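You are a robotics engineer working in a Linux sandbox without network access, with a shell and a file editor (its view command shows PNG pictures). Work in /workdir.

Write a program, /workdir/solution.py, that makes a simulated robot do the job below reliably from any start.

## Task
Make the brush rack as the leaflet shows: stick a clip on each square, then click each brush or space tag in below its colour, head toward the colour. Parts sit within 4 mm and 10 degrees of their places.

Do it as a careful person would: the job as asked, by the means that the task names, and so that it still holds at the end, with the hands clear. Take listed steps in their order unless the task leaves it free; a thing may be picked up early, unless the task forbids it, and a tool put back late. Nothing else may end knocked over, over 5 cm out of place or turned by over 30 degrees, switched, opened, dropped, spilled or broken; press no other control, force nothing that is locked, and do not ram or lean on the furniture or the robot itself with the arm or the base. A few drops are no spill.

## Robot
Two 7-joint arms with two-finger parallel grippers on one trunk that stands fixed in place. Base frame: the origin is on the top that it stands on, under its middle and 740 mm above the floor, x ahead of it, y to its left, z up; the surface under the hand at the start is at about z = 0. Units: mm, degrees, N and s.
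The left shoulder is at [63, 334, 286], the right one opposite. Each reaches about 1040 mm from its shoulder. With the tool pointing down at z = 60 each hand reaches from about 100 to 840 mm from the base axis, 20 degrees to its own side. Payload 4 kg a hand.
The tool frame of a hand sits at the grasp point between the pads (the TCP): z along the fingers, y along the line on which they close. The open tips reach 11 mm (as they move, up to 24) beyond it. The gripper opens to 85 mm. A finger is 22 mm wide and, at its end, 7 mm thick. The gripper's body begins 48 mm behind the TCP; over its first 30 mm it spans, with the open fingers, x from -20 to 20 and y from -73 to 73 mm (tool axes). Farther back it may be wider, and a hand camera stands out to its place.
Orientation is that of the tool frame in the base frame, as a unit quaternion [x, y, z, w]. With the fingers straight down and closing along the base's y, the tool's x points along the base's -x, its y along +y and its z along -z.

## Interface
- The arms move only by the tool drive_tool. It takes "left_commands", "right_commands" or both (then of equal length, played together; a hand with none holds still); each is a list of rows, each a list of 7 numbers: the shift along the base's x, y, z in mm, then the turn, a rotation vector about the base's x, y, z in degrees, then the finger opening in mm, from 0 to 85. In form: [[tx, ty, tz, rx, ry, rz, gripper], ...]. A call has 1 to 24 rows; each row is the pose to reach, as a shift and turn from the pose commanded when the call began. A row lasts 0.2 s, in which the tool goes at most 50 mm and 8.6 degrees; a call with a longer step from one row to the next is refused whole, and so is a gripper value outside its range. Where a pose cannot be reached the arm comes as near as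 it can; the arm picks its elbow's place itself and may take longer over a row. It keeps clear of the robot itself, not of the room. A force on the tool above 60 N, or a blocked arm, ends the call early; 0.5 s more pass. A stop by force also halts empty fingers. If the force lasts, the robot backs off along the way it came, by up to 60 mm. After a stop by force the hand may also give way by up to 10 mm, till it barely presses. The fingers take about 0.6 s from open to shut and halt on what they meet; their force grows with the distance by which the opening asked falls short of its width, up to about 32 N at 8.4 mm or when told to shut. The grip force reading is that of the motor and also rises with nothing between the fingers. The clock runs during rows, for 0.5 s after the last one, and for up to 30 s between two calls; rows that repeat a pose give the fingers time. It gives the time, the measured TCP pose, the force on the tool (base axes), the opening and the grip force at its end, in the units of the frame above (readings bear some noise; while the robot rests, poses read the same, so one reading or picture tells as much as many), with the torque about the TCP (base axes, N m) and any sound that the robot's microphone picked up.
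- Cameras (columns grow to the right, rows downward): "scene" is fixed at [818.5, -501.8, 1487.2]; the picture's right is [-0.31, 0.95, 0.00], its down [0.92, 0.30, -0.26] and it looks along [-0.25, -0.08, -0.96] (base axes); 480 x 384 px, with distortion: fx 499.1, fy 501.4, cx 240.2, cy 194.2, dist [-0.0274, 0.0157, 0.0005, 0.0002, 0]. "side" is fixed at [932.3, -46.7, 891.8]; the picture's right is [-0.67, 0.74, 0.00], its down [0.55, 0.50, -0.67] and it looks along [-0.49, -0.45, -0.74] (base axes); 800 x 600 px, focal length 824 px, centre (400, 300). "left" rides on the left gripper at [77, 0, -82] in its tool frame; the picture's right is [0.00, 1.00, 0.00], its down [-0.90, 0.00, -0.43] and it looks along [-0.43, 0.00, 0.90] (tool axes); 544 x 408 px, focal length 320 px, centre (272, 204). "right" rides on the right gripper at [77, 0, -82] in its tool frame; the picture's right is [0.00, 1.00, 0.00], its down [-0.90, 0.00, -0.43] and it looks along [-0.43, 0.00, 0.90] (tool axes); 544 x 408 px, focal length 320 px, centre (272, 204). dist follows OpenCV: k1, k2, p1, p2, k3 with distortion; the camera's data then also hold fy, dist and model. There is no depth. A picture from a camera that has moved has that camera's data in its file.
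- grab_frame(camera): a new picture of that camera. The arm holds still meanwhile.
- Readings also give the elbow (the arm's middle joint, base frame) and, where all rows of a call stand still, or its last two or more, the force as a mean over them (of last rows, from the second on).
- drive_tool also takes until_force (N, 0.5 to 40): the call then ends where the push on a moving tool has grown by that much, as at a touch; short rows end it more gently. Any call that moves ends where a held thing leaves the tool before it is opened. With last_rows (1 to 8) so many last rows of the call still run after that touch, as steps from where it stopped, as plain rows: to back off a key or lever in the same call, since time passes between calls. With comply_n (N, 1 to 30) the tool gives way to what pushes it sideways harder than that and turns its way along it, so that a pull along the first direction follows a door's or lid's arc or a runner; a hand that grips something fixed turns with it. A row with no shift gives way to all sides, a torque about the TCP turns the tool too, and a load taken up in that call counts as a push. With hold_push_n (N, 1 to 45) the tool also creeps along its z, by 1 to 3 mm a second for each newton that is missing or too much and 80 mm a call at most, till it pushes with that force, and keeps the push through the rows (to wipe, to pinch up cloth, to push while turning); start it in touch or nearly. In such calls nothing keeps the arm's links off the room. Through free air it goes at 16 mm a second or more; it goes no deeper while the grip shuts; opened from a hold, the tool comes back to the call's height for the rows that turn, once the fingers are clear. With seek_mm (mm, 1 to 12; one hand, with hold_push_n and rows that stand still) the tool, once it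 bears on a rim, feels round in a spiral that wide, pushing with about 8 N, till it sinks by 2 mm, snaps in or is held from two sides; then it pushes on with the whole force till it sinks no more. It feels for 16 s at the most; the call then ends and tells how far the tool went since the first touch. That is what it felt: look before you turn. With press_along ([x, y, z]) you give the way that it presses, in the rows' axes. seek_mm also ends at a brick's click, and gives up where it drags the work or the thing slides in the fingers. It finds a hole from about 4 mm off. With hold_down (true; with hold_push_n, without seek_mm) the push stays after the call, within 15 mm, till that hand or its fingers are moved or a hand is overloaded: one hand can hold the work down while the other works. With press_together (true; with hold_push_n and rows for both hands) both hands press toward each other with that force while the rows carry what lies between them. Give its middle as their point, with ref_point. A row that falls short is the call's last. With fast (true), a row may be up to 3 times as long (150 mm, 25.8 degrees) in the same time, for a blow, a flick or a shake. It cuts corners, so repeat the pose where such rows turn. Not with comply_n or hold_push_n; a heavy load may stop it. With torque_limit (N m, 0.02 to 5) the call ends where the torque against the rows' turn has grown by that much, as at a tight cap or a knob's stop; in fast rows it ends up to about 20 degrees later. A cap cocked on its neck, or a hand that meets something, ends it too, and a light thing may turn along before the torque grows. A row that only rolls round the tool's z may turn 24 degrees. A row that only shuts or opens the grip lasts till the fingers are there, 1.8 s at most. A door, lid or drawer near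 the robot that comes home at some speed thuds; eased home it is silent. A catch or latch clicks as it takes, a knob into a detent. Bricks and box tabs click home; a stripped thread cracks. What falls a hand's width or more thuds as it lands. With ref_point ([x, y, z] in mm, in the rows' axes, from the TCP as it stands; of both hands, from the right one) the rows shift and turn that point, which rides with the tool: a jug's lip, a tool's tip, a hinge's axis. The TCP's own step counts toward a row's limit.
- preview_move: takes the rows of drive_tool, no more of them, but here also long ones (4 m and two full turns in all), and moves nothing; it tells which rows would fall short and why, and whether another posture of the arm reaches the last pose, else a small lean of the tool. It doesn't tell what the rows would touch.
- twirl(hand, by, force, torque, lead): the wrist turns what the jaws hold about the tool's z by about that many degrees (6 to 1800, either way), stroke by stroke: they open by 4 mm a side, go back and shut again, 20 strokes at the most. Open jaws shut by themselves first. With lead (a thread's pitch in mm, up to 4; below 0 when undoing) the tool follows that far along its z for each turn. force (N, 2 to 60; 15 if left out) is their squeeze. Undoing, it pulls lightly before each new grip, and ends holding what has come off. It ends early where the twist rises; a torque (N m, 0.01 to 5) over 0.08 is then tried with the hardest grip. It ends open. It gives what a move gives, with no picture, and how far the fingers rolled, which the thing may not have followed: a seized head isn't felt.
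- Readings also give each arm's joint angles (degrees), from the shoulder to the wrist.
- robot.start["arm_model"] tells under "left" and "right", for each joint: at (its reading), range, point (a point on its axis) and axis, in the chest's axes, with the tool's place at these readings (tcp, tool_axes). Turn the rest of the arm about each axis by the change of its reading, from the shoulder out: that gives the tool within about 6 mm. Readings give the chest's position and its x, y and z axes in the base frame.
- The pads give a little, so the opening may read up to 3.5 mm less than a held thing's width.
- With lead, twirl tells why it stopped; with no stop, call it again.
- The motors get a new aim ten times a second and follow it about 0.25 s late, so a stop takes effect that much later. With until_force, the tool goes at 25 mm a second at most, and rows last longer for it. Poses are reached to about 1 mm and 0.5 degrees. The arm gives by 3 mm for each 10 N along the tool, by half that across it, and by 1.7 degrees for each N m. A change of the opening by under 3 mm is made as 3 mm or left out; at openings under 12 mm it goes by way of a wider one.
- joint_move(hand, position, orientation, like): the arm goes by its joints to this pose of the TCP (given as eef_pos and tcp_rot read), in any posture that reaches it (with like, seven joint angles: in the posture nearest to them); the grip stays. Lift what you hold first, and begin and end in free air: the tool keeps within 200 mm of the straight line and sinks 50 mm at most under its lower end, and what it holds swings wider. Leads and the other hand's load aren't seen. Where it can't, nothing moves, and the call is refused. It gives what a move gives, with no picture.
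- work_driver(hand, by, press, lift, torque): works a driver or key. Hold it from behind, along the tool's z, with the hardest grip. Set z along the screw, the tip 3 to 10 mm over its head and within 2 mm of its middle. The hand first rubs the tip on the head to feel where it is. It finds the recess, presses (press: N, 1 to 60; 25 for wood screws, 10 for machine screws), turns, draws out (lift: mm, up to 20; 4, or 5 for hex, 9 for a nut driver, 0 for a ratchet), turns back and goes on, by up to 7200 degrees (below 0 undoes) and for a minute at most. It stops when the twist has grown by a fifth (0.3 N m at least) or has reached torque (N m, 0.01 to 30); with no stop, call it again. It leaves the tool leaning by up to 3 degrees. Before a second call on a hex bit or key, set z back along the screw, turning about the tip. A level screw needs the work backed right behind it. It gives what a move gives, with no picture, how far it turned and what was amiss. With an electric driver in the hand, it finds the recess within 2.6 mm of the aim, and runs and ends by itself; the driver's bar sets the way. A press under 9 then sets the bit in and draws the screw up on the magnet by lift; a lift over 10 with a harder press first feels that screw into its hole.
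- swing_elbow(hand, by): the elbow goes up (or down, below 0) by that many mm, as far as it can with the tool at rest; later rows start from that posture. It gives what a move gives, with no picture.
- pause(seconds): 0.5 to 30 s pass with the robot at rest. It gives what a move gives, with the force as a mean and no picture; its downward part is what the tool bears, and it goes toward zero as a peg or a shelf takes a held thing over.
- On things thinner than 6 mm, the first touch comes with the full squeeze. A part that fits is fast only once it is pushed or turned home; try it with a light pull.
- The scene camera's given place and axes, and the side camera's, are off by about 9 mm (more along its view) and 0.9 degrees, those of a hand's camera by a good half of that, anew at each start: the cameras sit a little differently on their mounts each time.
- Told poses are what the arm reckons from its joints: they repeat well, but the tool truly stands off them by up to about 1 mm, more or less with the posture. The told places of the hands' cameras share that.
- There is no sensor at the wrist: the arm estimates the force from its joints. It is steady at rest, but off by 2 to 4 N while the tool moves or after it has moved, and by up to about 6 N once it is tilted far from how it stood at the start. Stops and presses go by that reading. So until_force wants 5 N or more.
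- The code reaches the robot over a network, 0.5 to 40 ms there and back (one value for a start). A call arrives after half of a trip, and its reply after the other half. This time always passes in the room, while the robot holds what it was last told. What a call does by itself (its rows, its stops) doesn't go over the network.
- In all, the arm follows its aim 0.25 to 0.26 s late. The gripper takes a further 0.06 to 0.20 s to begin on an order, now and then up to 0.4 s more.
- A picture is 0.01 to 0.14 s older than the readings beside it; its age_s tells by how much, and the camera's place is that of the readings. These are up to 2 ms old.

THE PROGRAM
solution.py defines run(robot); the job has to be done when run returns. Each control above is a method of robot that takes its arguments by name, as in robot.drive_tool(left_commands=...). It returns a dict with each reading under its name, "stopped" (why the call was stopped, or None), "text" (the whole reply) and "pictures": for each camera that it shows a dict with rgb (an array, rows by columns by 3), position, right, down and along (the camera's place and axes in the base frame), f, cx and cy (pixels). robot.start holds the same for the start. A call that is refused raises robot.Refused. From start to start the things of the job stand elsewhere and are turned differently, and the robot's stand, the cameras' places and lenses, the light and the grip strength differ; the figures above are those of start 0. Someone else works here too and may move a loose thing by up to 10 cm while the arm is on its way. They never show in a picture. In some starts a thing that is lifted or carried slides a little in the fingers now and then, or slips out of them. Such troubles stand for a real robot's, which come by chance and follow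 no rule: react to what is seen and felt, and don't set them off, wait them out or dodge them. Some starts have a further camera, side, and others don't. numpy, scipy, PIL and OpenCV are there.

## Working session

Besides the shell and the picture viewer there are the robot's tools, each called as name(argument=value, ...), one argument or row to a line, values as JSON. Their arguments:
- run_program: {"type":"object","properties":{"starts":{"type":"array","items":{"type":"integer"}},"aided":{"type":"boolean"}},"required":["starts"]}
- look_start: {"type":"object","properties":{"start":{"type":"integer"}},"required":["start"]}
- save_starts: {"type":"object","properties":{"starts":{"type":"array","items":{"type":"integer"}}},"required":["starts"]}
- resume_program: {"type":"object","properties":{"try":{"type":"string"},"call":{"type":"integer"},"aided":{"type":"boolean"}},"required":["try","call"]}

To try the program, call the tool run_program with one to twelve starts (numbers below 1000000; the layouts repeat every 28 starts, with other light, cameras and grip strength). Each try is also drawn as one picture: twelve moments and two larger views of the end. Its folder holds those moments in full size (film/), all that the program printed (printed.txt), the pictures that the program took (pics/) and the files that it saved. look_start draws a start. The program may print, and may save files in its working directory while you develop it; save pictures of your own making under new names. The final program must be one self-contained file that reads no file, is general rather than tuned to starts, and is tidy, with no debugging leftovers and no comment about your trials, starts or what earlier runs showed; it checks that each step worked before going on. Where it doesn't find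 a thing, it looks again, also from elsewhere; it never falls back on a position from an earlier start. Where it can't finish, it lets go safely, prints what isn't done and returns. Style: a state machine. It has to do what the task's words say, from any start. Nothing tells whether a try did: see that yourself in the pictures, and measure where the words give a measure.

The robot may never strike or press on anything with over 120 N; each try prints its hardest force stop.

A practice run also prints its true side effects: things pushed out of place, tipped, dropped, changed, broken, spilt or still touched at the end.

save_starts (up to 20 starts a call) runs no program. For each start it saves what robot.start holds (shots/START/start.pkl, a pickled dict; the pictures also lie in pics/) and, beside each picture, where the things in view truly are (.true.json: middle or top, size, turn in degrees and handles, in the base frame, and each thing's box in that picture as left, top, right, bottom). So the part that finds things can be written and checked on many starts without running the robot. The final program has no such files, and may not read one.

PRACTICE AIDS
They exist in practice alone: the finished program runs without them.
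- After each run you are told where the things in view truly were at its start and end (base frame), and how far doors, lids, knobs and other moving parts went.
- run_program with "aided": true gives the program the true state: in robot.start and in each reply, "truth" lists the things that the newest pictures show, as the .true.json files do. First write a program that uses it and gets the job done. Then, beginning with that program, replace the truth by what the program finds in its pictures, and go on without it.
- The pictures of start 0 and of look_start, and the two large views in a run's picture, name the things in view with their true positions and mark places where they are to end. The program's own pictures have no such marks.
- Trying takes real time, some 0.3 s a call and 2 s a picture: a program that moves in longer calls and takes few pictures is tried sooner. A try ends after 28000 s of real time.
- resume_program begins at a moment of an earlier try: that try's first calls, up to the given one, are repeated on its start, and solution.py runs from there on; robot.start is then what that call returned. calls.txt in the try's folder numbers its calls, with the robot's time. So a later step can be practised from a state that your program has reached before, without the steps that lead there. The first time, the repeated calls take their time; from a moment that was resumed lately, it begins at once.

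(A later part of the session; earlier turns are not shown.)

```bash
            frame, colours = found
            views = [self.look(frame((-50, aside, 0)), *attitude) for aside, *attitude in CALIBRATION_VIEWS]
            frame = calibrate(arm.optics, views, frame, colours)
            if frame:
                self.bench = Bench(frame, colours, arm.shoulder)
                return State.CHOOSE
        return State.FINISH

    def choose(self):
        """The next step in the leaflet's order: clips, then brushes, then tags."""
        def turn_in_leaflet(step):
            lead = bench.best_lead(step.colour)
            return step.colour is not None, lead is not None and lead.shape is TAG

        bench = self.bench
        due = [step for step in self.steps if step.key not in bench.fitted and step.tries < MAX_TRIES
               and (step.surveys < MAX_SURVEYS or bench.best_lead(step.colour))
               and (step.colour is None or (step.slot, None) in bench.fitted)]
        self.part = self.plan = None
        if not due:
            return State.REVIEW
        self.step = min(due, key=turn_in_leaflet)
        return State.INSPECT if bench.best_lead(self.step.colour) else State.SURVEY

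    def survey(self):
        """Looks all round the frame, from other places each time."""
        spread = (1, 0.8, 1.25)[self.step.surveys]
        self.step.surveys += 1
        for x, y in SURVEY_AIMS:
            self.overlook(self.bench.home((x * spread, y * spread, 0)))
        return State.CHOOSE

    def inspect(self):
        """Looks closely at the best lead, from two sides."""
        bench, lead = self.bench, self.bench.best_lead(self.step.colour)
        self.step.tries += 1
        bench.leads = [other for other in bench.leads if other is not lead]
        self.views = [self.look(lead.middle, 180 if lead.shape is CLIP else 205, side=side) for side in (-20, 20)]
        self.part = bench.examine(self.views, lead)
        if not self.part:
            bench.doubts.append(lead)
            if lead.score > CLEAR[lead.shape]:
                self.overlook(lead.middle)
            return State.CHOOSE
        bench.leads = [other for other in bench.leads if other.colour != lead.colour
                       or (other.shape is CLIP and apart(other.middle, self.part.middle) > 16)]
        if apart(self.part.middle, lead.middle) > 30:
            bench.add(self.part)
            return State.CHOOSE
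        return State.GRASP

    def grasp(self):
        """Takes the part, after a last look from just above it."""
        arm, bench, part = self.arm, self.bench, self.part
        plan = self.plan = plan_grasp(arm, bench, part, self.views, self.target(self.step), self.failed_grasps)
        if not plan:
            bench.doubts.append(part)
            raise Mishap("the fingers can't get at the part")
        self.failed_grasps.append(plan.tool)
        arm.travel(plan.hover, plan.opening)
        latest = bench.follow([arm.view()], part, (3, 3, 0, 0, 0, 3))
        if not latest or not latest.pose.near(part.pose, 3, 5):
            raise Mishap("the part isn't where it was")
        short = arm.lower(plan.tool)
        if short > 3:
            raise Mishap("the fingers met something on their way down")
        if arm.reply["stopped"]:
            arm.drive([arm.pose.moved(Z * 2)])
        arm.grip(0)
        if abs(arm.width - plan.hold.width) > (2.5 if plan.direct else 5):
            raise Mishap("the fingers didn't close on the part as they should")
        self.failed_grasps.pop()
        plan.held = squared_up(arm.measured.inverse() @ part.pose, plan.hold)
        arm.load = plan.held(part.shape.points)
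        arm.rise()
        return State.PLACE if plan.direct else State.SET_ASIDE

    def set_aside(self):
        """Lays a part that isn't held well enough on a free spot, to be taken afresh."""
        arm, plan = self.arm, self.plan
        tool = plan_berth(arm, self.bench, plan) or plan.tool
        arm.travel(tool, 0)
        arm.lower(tool)
        self.bench.add(replace(self.part, pose=arm.pose @ plan.held, score=1))
        arm.grip(arm.width + 10)
        arm.rise()
        return State.CHOOSE

    def place(self):
        """Sets a clip on its square, or lays a brush or tag into its clip."""
        def tool():
            pose = placing(arm, plan, self.target(self.step))
            if not pose:
                raise Mishap("the square is out of reach")
            return pose

        arm, plan = self.arm, self.plan
        view = self.view_rack(tool, 0)
        if plan.shape is not CLIP:
            seen = self.bench.follow([view], replace(self.part, pose=view.tool @ plan.held), (3, 3, 1, 3, 3, 3))
            if not seen or not seen.pose.near(view.tool @ plan.held, 12, 9):
                raise Mishap("the part has turned in the fingers")
        arm.snapped = False
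        if arm.lower(tool().moved(-Z * 0.5)) > 6:
            raise Mishap("the part met something over its place")
        arm.grip(arm.width + 10)
        arm.rise()
        return State.FASTEN

    def fasten(self):
        """Clicks a brush or tag home, presses the clip's pad on, and checks the result."""
        arm, bench, step, shape = self.arm, self.bench, self.step, self.part.shape
        part = self.verify(step, shape)
        if not part:
            raise Mishap("the part doesn't lie in its place")
        clip = part if shape is CLIP else bench.fitted[step.slot, None]
        if shape is not CLIP and not arm.snapped:
            self.press_on(part, clip.pose.p + X * CLICK_X, CLICK_FORCE, lambda: arm.snapped)
            if not arm.snapped:
                raise Mishap("the part didn't click in")
        self.press_on(clip, clip.pose.p, STICK_FORCE)
        part = self.verify(step, shape)
        if not part:
            raise Mishap("the part moved under the press")
        bench.fitted[step.key] = part
        return State.CHOOSE

    def recover(self):
        """Frees the hand and looks where the frame and the part have got to."""
        arm, where = self.arm, self.arm.pose.p
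        if arm.holding:
            return State.SET_ASIDE
        if arm.opening == 0 and arm.width > 3:
            arm.grip(arm.width + 10)
        arm.load = None
        arm.rise()
        if not self.bench:
            return State.FIND_FRAME
        self.overlook(where)
        return State.CHOOSE

    def review(self):
        """Looks over the finished slots once more."""
        self.reviews += 1
        fitted = self.bench.fitted
        faulty = [step for step in self.steps if step.colour is not None and step.key in fitted
                  and not self.verify(step, fitted[step.key].shape)]
        for step in faulty:
            del fitted[step.key]
        return State.CHOOSE if faulty and self.reviews < MAX_REVIEWS else State.FINISH

    def finish(self):
        """Puts down whatever is held, lifts the hand clear and tells what isn't done."""
        arm = self.arm
        try:
            if arm.holding:
                arm.lower(arm.pose.moved(-Z * arm.pose(arm.load)[:, 2].min()))
                arm.grip(arm.width + 10)
            arm.load = None
            arm.travel(arm.cartesian(-35, 450, 250, 0, 0, 0), WIDE_OPEN)
        except (Mishap, self.robot.Refused) as mishap:
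            print(f"finish: {mishap}")
        missing = [str(step) for step in self.steps if not self.bench or step.key not in self.bench.fitted]
        print("Not done: " + ", ".join(missing) if missing else "The rack is complete.")
        return State.DONE


def run(robot):
    RackBuilder(robot).run()
E
sh dev/build.sh; cd dev; cat > t_plan.py <<'E'
from data import *
from sol import *
import time,pickle
from truth import things
np.set_printoptions(precision=0,suppress=True,linewidth=200)
class R: start=pickle.load(open('/workdir/shots/0/start.pkl','rb'))
arm=Arm(R); print(arm.shoulder,arm.upper_arm,arm.forearm,arm.hand,[len(s.cloud) for s in (CLIP,BRUSH,TAG)])
D=calibrated()
for s,d in D.items():
    b=Bench(d['frame'],d['op'].colours,arm.shoulder); t0=time.time()
    for v in d['V']:
        if v.tag=='survey': b.note(v)
    print('START',s,len(b.leads),'%.1fs'%(time.time()-t0),' '.join('%s%.2f'%(l.shape.name[0],l.score) for l in sorted(b.leads,key=lambda l:-l.score)))
    for t in d['T']:
        V=[v for v in d['V'] if v.tag.startswith('near') and v.t is t]
        if not V: continue
        lead=min([l for l in b.leads if l.score>.25],key=lambda l:apart(l.middle,np.array(t['centre'])))
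        keep=b.leads; b.leads=[l for l in keep if l is not lead and (l.colour is None or l.colour!=lead.colour)]
        p=b.examine(V,lead) if len(V)>1 or t['foot_top_z'][0]<6 else lead
        t0=time.time()
        g=plan_grasp(arm,b,p,V,b.frame@level_pose(SQUARES[lead.colour or 0]),[]); t1=time.time()
        if not g: print('   NONE',t['name'],t['centre'],t['tilt'])
        elif not g.direct:
            arm.pose=g.tool; be=plan_berth(arm,b,g)
            ax=p.pose.R@g.hold.axis@g.tool.R
            print('  ',p.shape.name,'tilt %.0f'%p.pose.tilt,'hold',[h is g.hold for h in HOLDS[p.shape]].index(True),arm.polar(g.tool),'twist %.0f rollmis %.0f'%tuple(np.degrees(np.arcsin(ax[[0,2]]))),'bite %.1f'%(24.3-g.held(g.hold.point)[2]),'open %.0f'%g.opening,'berth',be and b.home.inverse()(be.p),be and arm.polar(be)[3:],'%.1f %.1fs'%(t1-t0,time.time()-t1))
        b.leads=keep
E
python t_plan.py
```

```text
[  60. -330.  286.] 420.85130554070906 314.45968505952106 309.5000161550891 [162, 1401, 526]
START 0 28 4.0s b0.88 s0.86 b0.86 b0.84 b0.83 b0.80 s0.80 b0.80 c0.64 c0.63 c0.63 c0.63 c0.61 c0.59 s0.54 c0.50 s0.46 c0.38 s0.38 c0.35 c0.28 s0.25 c0.25 c0.23 c0.20 s0.19 c0.18 c0.14
   clip tilt 0 hold 0 [-55. 748.  37.   1. -15.   4.] twist -0 rollmis -0 bite 4.2 open 22 berth [ 162. -110.   20.] [ -11.   11. -135.] 1.0 0.0s
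   clip tilt 0 hold 0 [-48. 725.  37.   2.  -5.  23.] twist 0 rollmis -0 bite 4.3 open 22 berth [ 160. -110.   20.] [  -4.    4. -135.] 0.7 0.0s
   brush tilt 2 hold 1 [  8. 362.  37.   0.   0.  66.] twist 0 rollmis 1 bite 6.3 open 36 berth [160. -67.  20.] [  1.   1. 132.] 1.1 0.0s
   brush tilt 3 hold 0 [-74. 760.  37.  16. -12.  53.] twist -0 rollmis 1 bite 4.3 open 32 berth [ 160. -118.   18.] [-12. -13. -45.] 0.7 0.0s
   space tag tilt 0 hold 0 [-58. 733.  34.  -3.  -4. -37.] twist -0 rollmis 0 bite 3.6 open 34 berth [ 160. -119.   17.] [ -4.  -4. -45.] 0.4 0.0s
   NONE ink brush [410.0, -1084.0, 17.0] 5
START 1 23 3.7s b0.89 b0.87 b0.86 s0.86 b0.84 b0.84 s0.82 b0.80 c0.67 c0.66 c0.62 c0.58 c0.51 c0.40 s0.38 s0.35 c0.33 c0.28 c0.28 s0.26 s0.23 c0.20 c0.14
   clip tilt 16 hold 1 [-48. 757.  34. -10. -10.  -2.] twist -0 rollmis 2 bite 3.3 open 26 berth [ 155. -150.   21.] [ 16. -14.  48.] 1.7 0.0s
   clip tilt 17 hold 0 [-47. 724.  34.  25.  -7.  63.] twist 0 rollmis -0 bite 3.8 open 22 berth [ 161. -148.   19.] [ 22. -35.  32.] 1.5 0.0s
   brush tilt 1 hold 0 [-66. 693.  36.   0.   0.  63.] twist -0 rollmis 1 bite 4.3 open 32 berth [118. 271.  17.] [  1.   0. -68.] 0.5 0.1s
   space tag tilt 0 hold 0 [-58. 801.  36.   8. -18.  24.] twist -0 rollmis -0 bite 2.5 open 34 berth [126. 261.  19.] [ -7. -19. -22.] 0.6 0.0s
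   brush tilt 16 hold 1 [-73. 773.  37.  43. -18.  47.] twist 0 rollmis -0 bite 6.3 open 36 berth [117. 246.  18.] [ 45.  22. 116.] 1.2 0.1s
START 3 21 4.0s b0.91 b0.90 b0.89 b0.88 b0.83 b0.82 s0.81 s0.81 c0.68 c0.64 c0.63 c0.53 c0.51 c0.44 c0.39 s0.38 s0.35 c0.35 s0.25 s0.25 c0.22
   clip tilt 20 hold 1 [-53. 807.  34.   3. -27.  30.] twist 0 rollmis -0 bite 3.7 open 26 berth [ 161. -108.   19.] [ 22. -36.  31.] 1.9 0.0s
   clip tilt 25 hold 0 [-44. 682.  36.  10. -12.  40.] twist -0 rollmis 2 bite 2.2 open 22 berth [159. -97.  19.] [ 21. -35.  31.] 2.2 0.0s
   brush tilt 0 hold 0 [ 23. 200.  35.  10.  11. -43.] twist 0 rollmis 0 bite 2.6 open 32 berth [  17. -267.   19.] [  12.  -10. -130.] 0.8 0.1s
   brush tilt 3 hold 1 [-72. 785.  39.  26. -16.  69.] twist 1 rollmis -2 bite 6.3 open 37 berth [ 96. 342.  20.] [-22. -22. -46.] 1.2 0.1s
   space tag tilt 0 hold 0 [-55. 729.  34.   3.  -4.  36.] twist 0 rollmis -0 bite 3.6 open 34 berth [  20. -265.   17.] [ 4. -3. 50.] 0.4 0.0s
   brush tilt 0 hold 0 [-65. 753.  35.  11. -10.  49.] twist -0 rollmis 0 bite 2.6 open 32 berth [  11. -268.   19.] [ -12.   10. -129.] 0.8 0.1s
START 5 29 4.5s b0.88 b0.88 b0.87 s0.87 b0.84 b0.83 s0.81 b0.72 c0.68 c0.68 c0.67 c0.64 c0.61 c0.49 c0.44 s0.42 s0.40 c0.39 s0.34 s0.27 c0.25 c0.24 c0.24 c0.23 c0.23 c0.20 c0.19 c0.19 c0.15
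   clip tilt 0 hold 0 [-65. 777.  38.  20. -15.  53.] twist -0 rollmis -0 bite 3.9 open 22 berth [ -52. -268.   21.] [ 10. -23.  24.] 1.7 0.0s
   clip tilt 0 hold 0 [-50. 727.  37.  14.  -7.  64.] twist -0 rollmis -0 bite 4.2 open 22 berth [ 162. -160.   20.] [ -11.   10. -132.] 1.1 0.0s
   clip tilt 22 hold 0 [-37. 625.  33.  -8.  13.  32.] twist 0 rollmis 1 bite 3.4 open 22 berth [164. -58.  20.] [ 3. -7. 26.] 1.4 0.0s
   brush tilt 2 hold 0 [-75. 653.  37.   0.   0.  21.] twist 0 rollmis -1 bite 4.3 open 32 berth [ 82. 349.  17.] [ -2.  -0. -80.] 0.4 0.1s
   brush tilt 4 hold 1 [-57. 808.  38. -33. -22. -56.] twist -0 rollmis 0 bite 6.3 open 36 berth [ 97. 363.  19.] [ -41.   17. -112.] 1.1 0.1s
START 7 31 4.0s b0.90 s0.89 b0.88 b0.84 b0.82 b0.81 b0.77 s0.73 c0.64 c0.62 c0.58 s0.53 c0.52 c0.50 c0.48 c0.48 c0.45 s0.38 s0.35 s0.30 s0.29 c0.28 c0.26 c0.23 c0.22 c0.21 c0.20 c0.20 c0.18 c0.18 c0.18
   clip tilt 22 hold 0 [-70. 798.  35. -19. -17. -35.] twist 1 rollmis -1 bite 3.4 open 22 berth [  40. -249.   19.] [-22. -40. -29.] 1.9 0.0s
   clip tilt 0 hold 0 [-57. 718.  37.   3.  -4.  43.] twist -0 rollmis -0 bite 4.3 open 22 berth [  60. -250.   20.] [ -1.  -5. -15.] 0.9 0.0s
   clip tilt 0 hold 0 [-49. 721.  37.   5.  -2.  68.] twist 0 rollmis -0 bite 4.3 open 22 berth [  60. -250.   20.] [  3.   4. 150.] 0.8 0.0s
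   clip tilt 25 hold 0 [-42. 655.  37. -12.   8.  11.] twist 0 rollmis 1 bite 2.4 open 22 berth [ 163. -148.   21.] [  7. -10.  32.] 2.1 0.1s
   brush tilt 7 hold 0 [-68. 853.  28. -17. -31. -29.] twist 0 rollmis -1 bite 4.3 open 32 berth [145. 250.  17.] [ 39.  17. 114.] 0.8 0.1s
   space tag tilt 0 hold 0 [-62. 807.  36.  -6. -19. -18.] twist -0 rollmis -0 bite 2.5 open 34 berth [140. 252.  19.] [-20.  -3. -82.] 0.6 0.0s
   brush tilt 14 hold 0 [-74. 730.  36. -19.  -5. -75.] twist 18 rollmis -7 bite 3.4 open 40 berth [141. 252.  18.] [-21.  -9. -67.] 1.2 0.1s
START 11 24 4.4s b0.90 b0.90 s0.88 b0.88 b0.87 b0.87 b0.86 s0.84 c0.74 c0.73 c0.72 c0.67 c0.62 c0.58 c0.49 c0.37 s0.36 s0.34 b0.27 s0.26 c0.25 c0.19 c0.15 c0.14
   clip tilt 0 hold 1 [-52. 755.  37.  -1. -15.  -5.] twist 0 rollmis 0 bite 4.3 open 26 berth [ 162. -160.   20.] [ -11.   10. -132.] 1.4 0.0s
   clip tilt 27 hold 0 [-42. 666.  36.  -0. -27.  22.] twist -1 rollmis 1 bite 3.0 open 22 berth [ 158. -117.   18.] [ 25. -43.  30.] 2.0 0.0s
   clip tilt 0 hold 0 [-37. 623.  29.   3. -15.  12.] twist 0 rollmis 0 bite 4.2 open 22 berth [158.   0.  20.] [  9. -12.  37.] 0.9 0.0s
   brush tilt 0 hold 0 [-60. 794.  36.  10. -17.  30.] twist 0 rollmis 0 bite 2.5 open 32 berth [104. 278.  19.] [-16. -12. -54.] 0.6 0.1s
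   brush tilt 6 hold 0 [-74. 818.  28.   6. -24.  14.] twist 0 rollmis -1 bite 4.0 open 32 berth [103. 253.  18.] [ -25.   18. -125.] 0.6 0.0s
START 13 29 3.5s s0.91 b0.90 b0.90 b0.87 b0.86 s0.85 b0.83 b0.73 c0.68 c0.67 c0.66 c0.63 c0.63 c0.60 c0.54 c0.49 s0.37 c0.33 s0.33 s0.31 c0.28 c0.28 c0.27 b0.26 c0.26 c0.25 c0.19 c0.14 c0.14
   clip tilt 0 hold 1 [-63. 831.  38.   2. -25.   5.] twist 0 rollmis 0 bite 3.9 open 26 berth [ 163. -129.   21.] [ -22.   12. -119.] 1.6 0.0s
   clip tilt 0 hold 1 [-59. 828.  38.  15. -26.  30.] twist 0 rollmis 0 bite 3.4 open 26 berth [ 165. -129.   21.] [ -26.   15. -119.] 2.0 0.0s
   clip tilt 0 hold 0 [-11. 219.  37. -13.   8.  60.] twist -0 rollmis -0 bite 4.2 open 22 berth [ 50. 248.  20.] [ 15.   3. -77.] 1.3 0.0s
   brush tilt 1 hold 0 [  9. 289.  36.   0.   0. -13.] twist 0 rollmis -0 bite 4.3 open 32 berth [160. 230.  17.] [ -1.  -0. 102.] 0.3 0.1s
   brush tilt 2 hold 0 [-66. 693.  36.   0.   0.  63.] twist -0 rollmis -0 bite 4.3 open 32 berth [160. 230.  17.] [ -2.  -0. 102.] 0.5 0.1s
   brush tilt 2 hold 0 [ 18. 294.  36.   0.   0. -21.] twist 0 rollmis -0 bite 4.3 open 32 berth [160. 230.  17.] [ -2.  -0. -78.] 0.4 0.1s
   space tag tilt 0 hold 0 [-53. 772.  36. -21. -13. -59.] twist -27 rollmis -12 bite 2.5 open 49 berth [150. 235.  19.] [-24.  -5. -78.] 1.1 0.0s
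   brush tilt 6 hold 1 [-74. 805.  30. -28. -21. -61.] twist -8 rollmis -15 bite 6.3 open 40 berth [137. 238.  19.] [ 36.  18. 116.] 1.2 0.1s
   brush tilt 4 hold 1 [-27. 151.  32.  32.  18. 136.] twist 16 rollmis 4 bite 5.0 open 43 berth [150. 244.  21.] [-38.  -7. -80.] 1.1 0.1s
START 16 26 4.4s b0.88 b0.87 b0.84 s0.82 s0.81 b0.80 b0.79 c0.71 c0.69 c0.66 b0.63 c0.63 c0.62 c0.59 c0.55 c0.43 s0.38 s0.36 c0.25 s0.25 c0.24 c0.22 c0.21 c0.17 c0.13 c0.13
   clip tilt 27 hold 0 [-32. 585.  33. -17.  19. -39.] twist -0 rollmis -0 bite 3.8 open 22 berth [163.  21.  20.] [  -4.    4. -129.] 2.1 0.0s
   clip tilt 0 hold 0 [-54. 717.  37.  -2.  -5. -25.] twist -0 rollmis -0 bite 4.3 open 22 berth [ 160. -150.   20.] [  -4.    3. -131.] 0.8 0.0s
   space tag tilt 0 hold 0 [-60. 806.  35.  28. -21.  53.] twist 12 rollmis 9 bite 1.9 open 40 berth [163. -98.  18.] [ 30.  18. 120.] 1.0 0.0s
   NONE ink brush [344.0, -1082.0, 18.0] 35
   brush tilt 2 hold 1 [ 13. 241.  38.  -1.   5.  13.] twist -0 rollmis -0 bite 6.3 open 36 berth [ 99. 250.  20.] [ -4.  -6. 147.] 0.9 0.0s
START 20 25 4.2s b0.91 b0.89 b0.88 s0.87 s0.86 b0.85 b0.83 b0.73 c0.66 c0.60 c0.45 c0.43 c0.42 c0.41 c0.39 s0.38 s0.37 c0.36 s0.35 c0.30 s0.25 c0.25 c0.22 c0.17 c0.16
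   clip tilt 0 hold 0 [-63. 752.  38.  17. -10.  61.] twist -0 rollmis -0 bite 4.3 open 22 berth [158.  70.  21.] [ 10. -17.  30.] 1.2 0.0s
   clip tilt 23 hold 0 [-36. 615.  35.  -9.  13.  55.] twist 1 rollmis 4 bite 3.6 open 22 berth [164. -40.  20.] [ 4. -5. 39.] 2.0 0.0s
   clip tilt 24 hold 0 [-17. 519.  35.  -2.  21.  53.] twist 0 rollmis 1 bite 4.1 open 22 berth [ 85. 269.  20.] [ 2. -4. 23.] 2.2 0.0s
   clip tilt 18 hold 0 [ -3. 505.  34.   0.  18.  56.] twist 0 rollmis 1 bite 4.3 open 22 berth [ 88. 329.  20.] [ 0. -1. 28.] 2.0 0.0s
   brush tilt 3 hold 0 [ 12. 374.  33.   0.  -0.  -3.] twist 0 rollmis -0 bite 2.4 open 32 berth [ 75. 316.  19.] [  -2.    3. -149.] 0.5 0.0s
   space tag tilt 0 hold 0 [-55. 789.  36.  -9. -18. -27.] twist -0 rollmis -0 bite 2.5 open 34 berth [ 75. 307.  19.] [ 19.   6. 107.] 0.5 0.0s
   brush tilt 34 hold 1 [-79. 775.  29. -31. -16. -64.] twist 8 rollmis -35 bite 6.3 open 45 berth [ 59. 306.  18.] [ -25.   40. -148.] 1.0 0.0s
   brush tilt 0 hold 1 [ -7. 234.  36.  -0.   5.   0.] twist 0 rollmis 0 bite 6.3 open 36 berth [ 71. 312.  20.] [   3.   -4. -149.] 0.8 0.0s
START 21 24 4.5s b0.91 b0.89 b0.88 s0.87 b0.86 b0.85 s0.83 b0.82 c0.68 c0.68 c0.62 c0.58 c0.55 c0.52 c0.50 c0.42 s0.37 s0.36 c0.26 s0.23 c0.21 c0.20 c0.19 c0.16
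   clip tilt 22 hold 0 [-34. 600.  34.  -5.  14.  18.] twist 0 rollmis 0 bite 3.5 open 22 berth [164.  -8.  20.] [ 3. -7. 22.] 1.5 0.0s
   clip tilt 24 hold 0 [-12. 504.  34.  -3.  20.  -7.] twist 1 rollmis 2 bite 4.3 open 22 berth [146. 284.  20.] [ -2.  -2. -40.] 1.9 0.0s
   brush tilt 0 hold 0 [  9. 230.  34.  -0.   5.   0.] twist -0 rollmis 0 bite 3.5 open 32 berth [ -59. -250.   18.] [-5.  2. 70.] 0.4 0.0s
   brush tilt 1 hold 0 [-64. 682.  36.   0.  -0.  59.] twist 0 rollmis -0 bite 4.3 open 32 berth [ -60. -250.   17.] [ 1. -1. 70.] 0.4 0.1s
   space tag tilt 20 hold 1 [-70. 796.  34.  34. -21.  51.] twist 9 rollmis -11 bite 2.8 open 33 berth [ -60. -245.   17.] [-16. -42. -20.] 0.9 0.0s
   brush tilt 170 hold 0 [-79. 795.  26.  23. -39.  31.] twist 5 rollmis -5 bite 3.7 open 34 berth [ -58. -287.   57.] [-55.   4.  86.] 1.3 0.1s
START 22 33 5.4s b0.86 b0.85 s0.85 b0.84 b0.84 b0.84 b0.82 s0.70 c0.63 c0.57 c0.51 c0.47 c0.46 c0.43 s0.37 s0.37 c0.36 c0.31 s0.30 b0.30 c0.30 c0.29 c0.27 c0.27 c0.27 c0.24 c0.22 c0.20 c0.18 c0.18 c0.18 c0.17 c0.16
   clip tilt 22 hold 0 [-30. 574.  31. -11.  17. -57.] twist -0 rollmis 2 bite 4.3 open 22 berth [160.  40.  20.] [  -1.    1. -146.] 1.8 0.0s
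   clip tilt 28 hold 0 [-35. 597.  35. -14.  17.  66.] twist -2 rollmis -5 bite 4.2 open 23 berth [164. -18.  20.] [ 1. -3. 24.] 2.4 0.0s
   clip tilt 19 hold 0 [-41. 658.  34.  -6.   8.  35.] twist 0 rollmis 0 bite 3.1 open 22 berth [164. -79.  21.] [ 4. -8. 28.] 1.7 0.0s
   brush tilt 2 hold 0 [  3. 376.  36.   0.   0. -79.] twist 0 rollmis -1 bite 4.3 open 32 berth [  59. -258.   17.] [  -1.    1. -134.] 0.6 0.1s
   NONE space tag [190.0, -348.0, 10.0] 28
   brush tilt 2 hold 1 [-62. 760.  39.  -7. -13. -28.] twist -0 rollmis 1 bite 6.3 open 36 berth [ -58. -250.   20.] [16. -6. 70.] 1.1 0.1s
   space tag tilt 5 hold 0 [-52. 785.  33. -31. -17. -52.] twist -0 rollmis 1 bite 1.9 open 35 berth [ -67. -257.   19.] [32. -2. 86.] 0.8 0.0s
   brush tilt 3 hold 1 [-72. 738.  39.  -4.  -6. -77.] twist -0 rollmis 6 bite 6.3 open 36 berth [  38. -250.   20.] [  -7.    4. -118.] 1.4 0.1s
START 24 34 4.6s s0.91 b0.90 b0.88 b0.88 b0.84 b0.84 s0.78 c0.71 b0.69 c0.68 c0.62 c0.60 c0.48 c0.44 s0.35 c0.33 c0.33 c0.32 s0.29 c0.27 c0.27 c0.25 s0.24 c0.22 c0.22 c0.21 c0.20 c0.20 c0.19 c0.19 c0.19 c0.18 c0.16 c0.14
   clip tilt 0 hold 0 [-58. 725.  37.  14.  -6.  67.] twist -0 rollmis -0 bite 4.2 open 22 berth [ 162. -110.   20.] [ -11.   10. -132.] 1.2 0.0s
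   clip tilt 0 hold 0 [-57. 873.  36. -28. -35. -46.] twist 4 rollmis -4 bite 3.5 open 23 berth [ 160. -103.   19.] [ 40. -21.  63.] 2.0 0.0s
   clip tilt 23 hold 0 [ -2. 507.  32.   5.  19.  77.] twist 0 rollmis 3 bite 4.3 open 22 berth [150. 300.  20.] [ 1. -0. 84.] 2.5 0.0s
   brush tilt 6 hold 0 [-83. 702.  29. -10.   1.  83.] twist -0 rollmis -0 bite 4.3 open 32 berth [ 84. 307.  18.] [ 1. 16. -5.] 0.6 0.1s
   space tag tilt 0 hold 0 [-51. 724.  34.  -4.  -2. -62.] twist 0 rollmis 0 bite 3.6 open 34 berth [141. 288.  17.] [  -5.    2. -109.] 0.4 0.0s
   brush tilt 5 hold 0 [-81. 813.  29. -27. -23. -59.] twist -2 rollmis 2 bite 4.3 open 32 berth [121. 251.  17.] [-27. -29. -43.] 1.2 0.1s
   brush tilt 4 hold 1 [  21.  143.   32.  -39.   11. -114.] twist -1 rollmis 1 bite 4.0 open 36 berth [117. 257.  21.] [-29. -31. -44.] 1.3 0.1s
```

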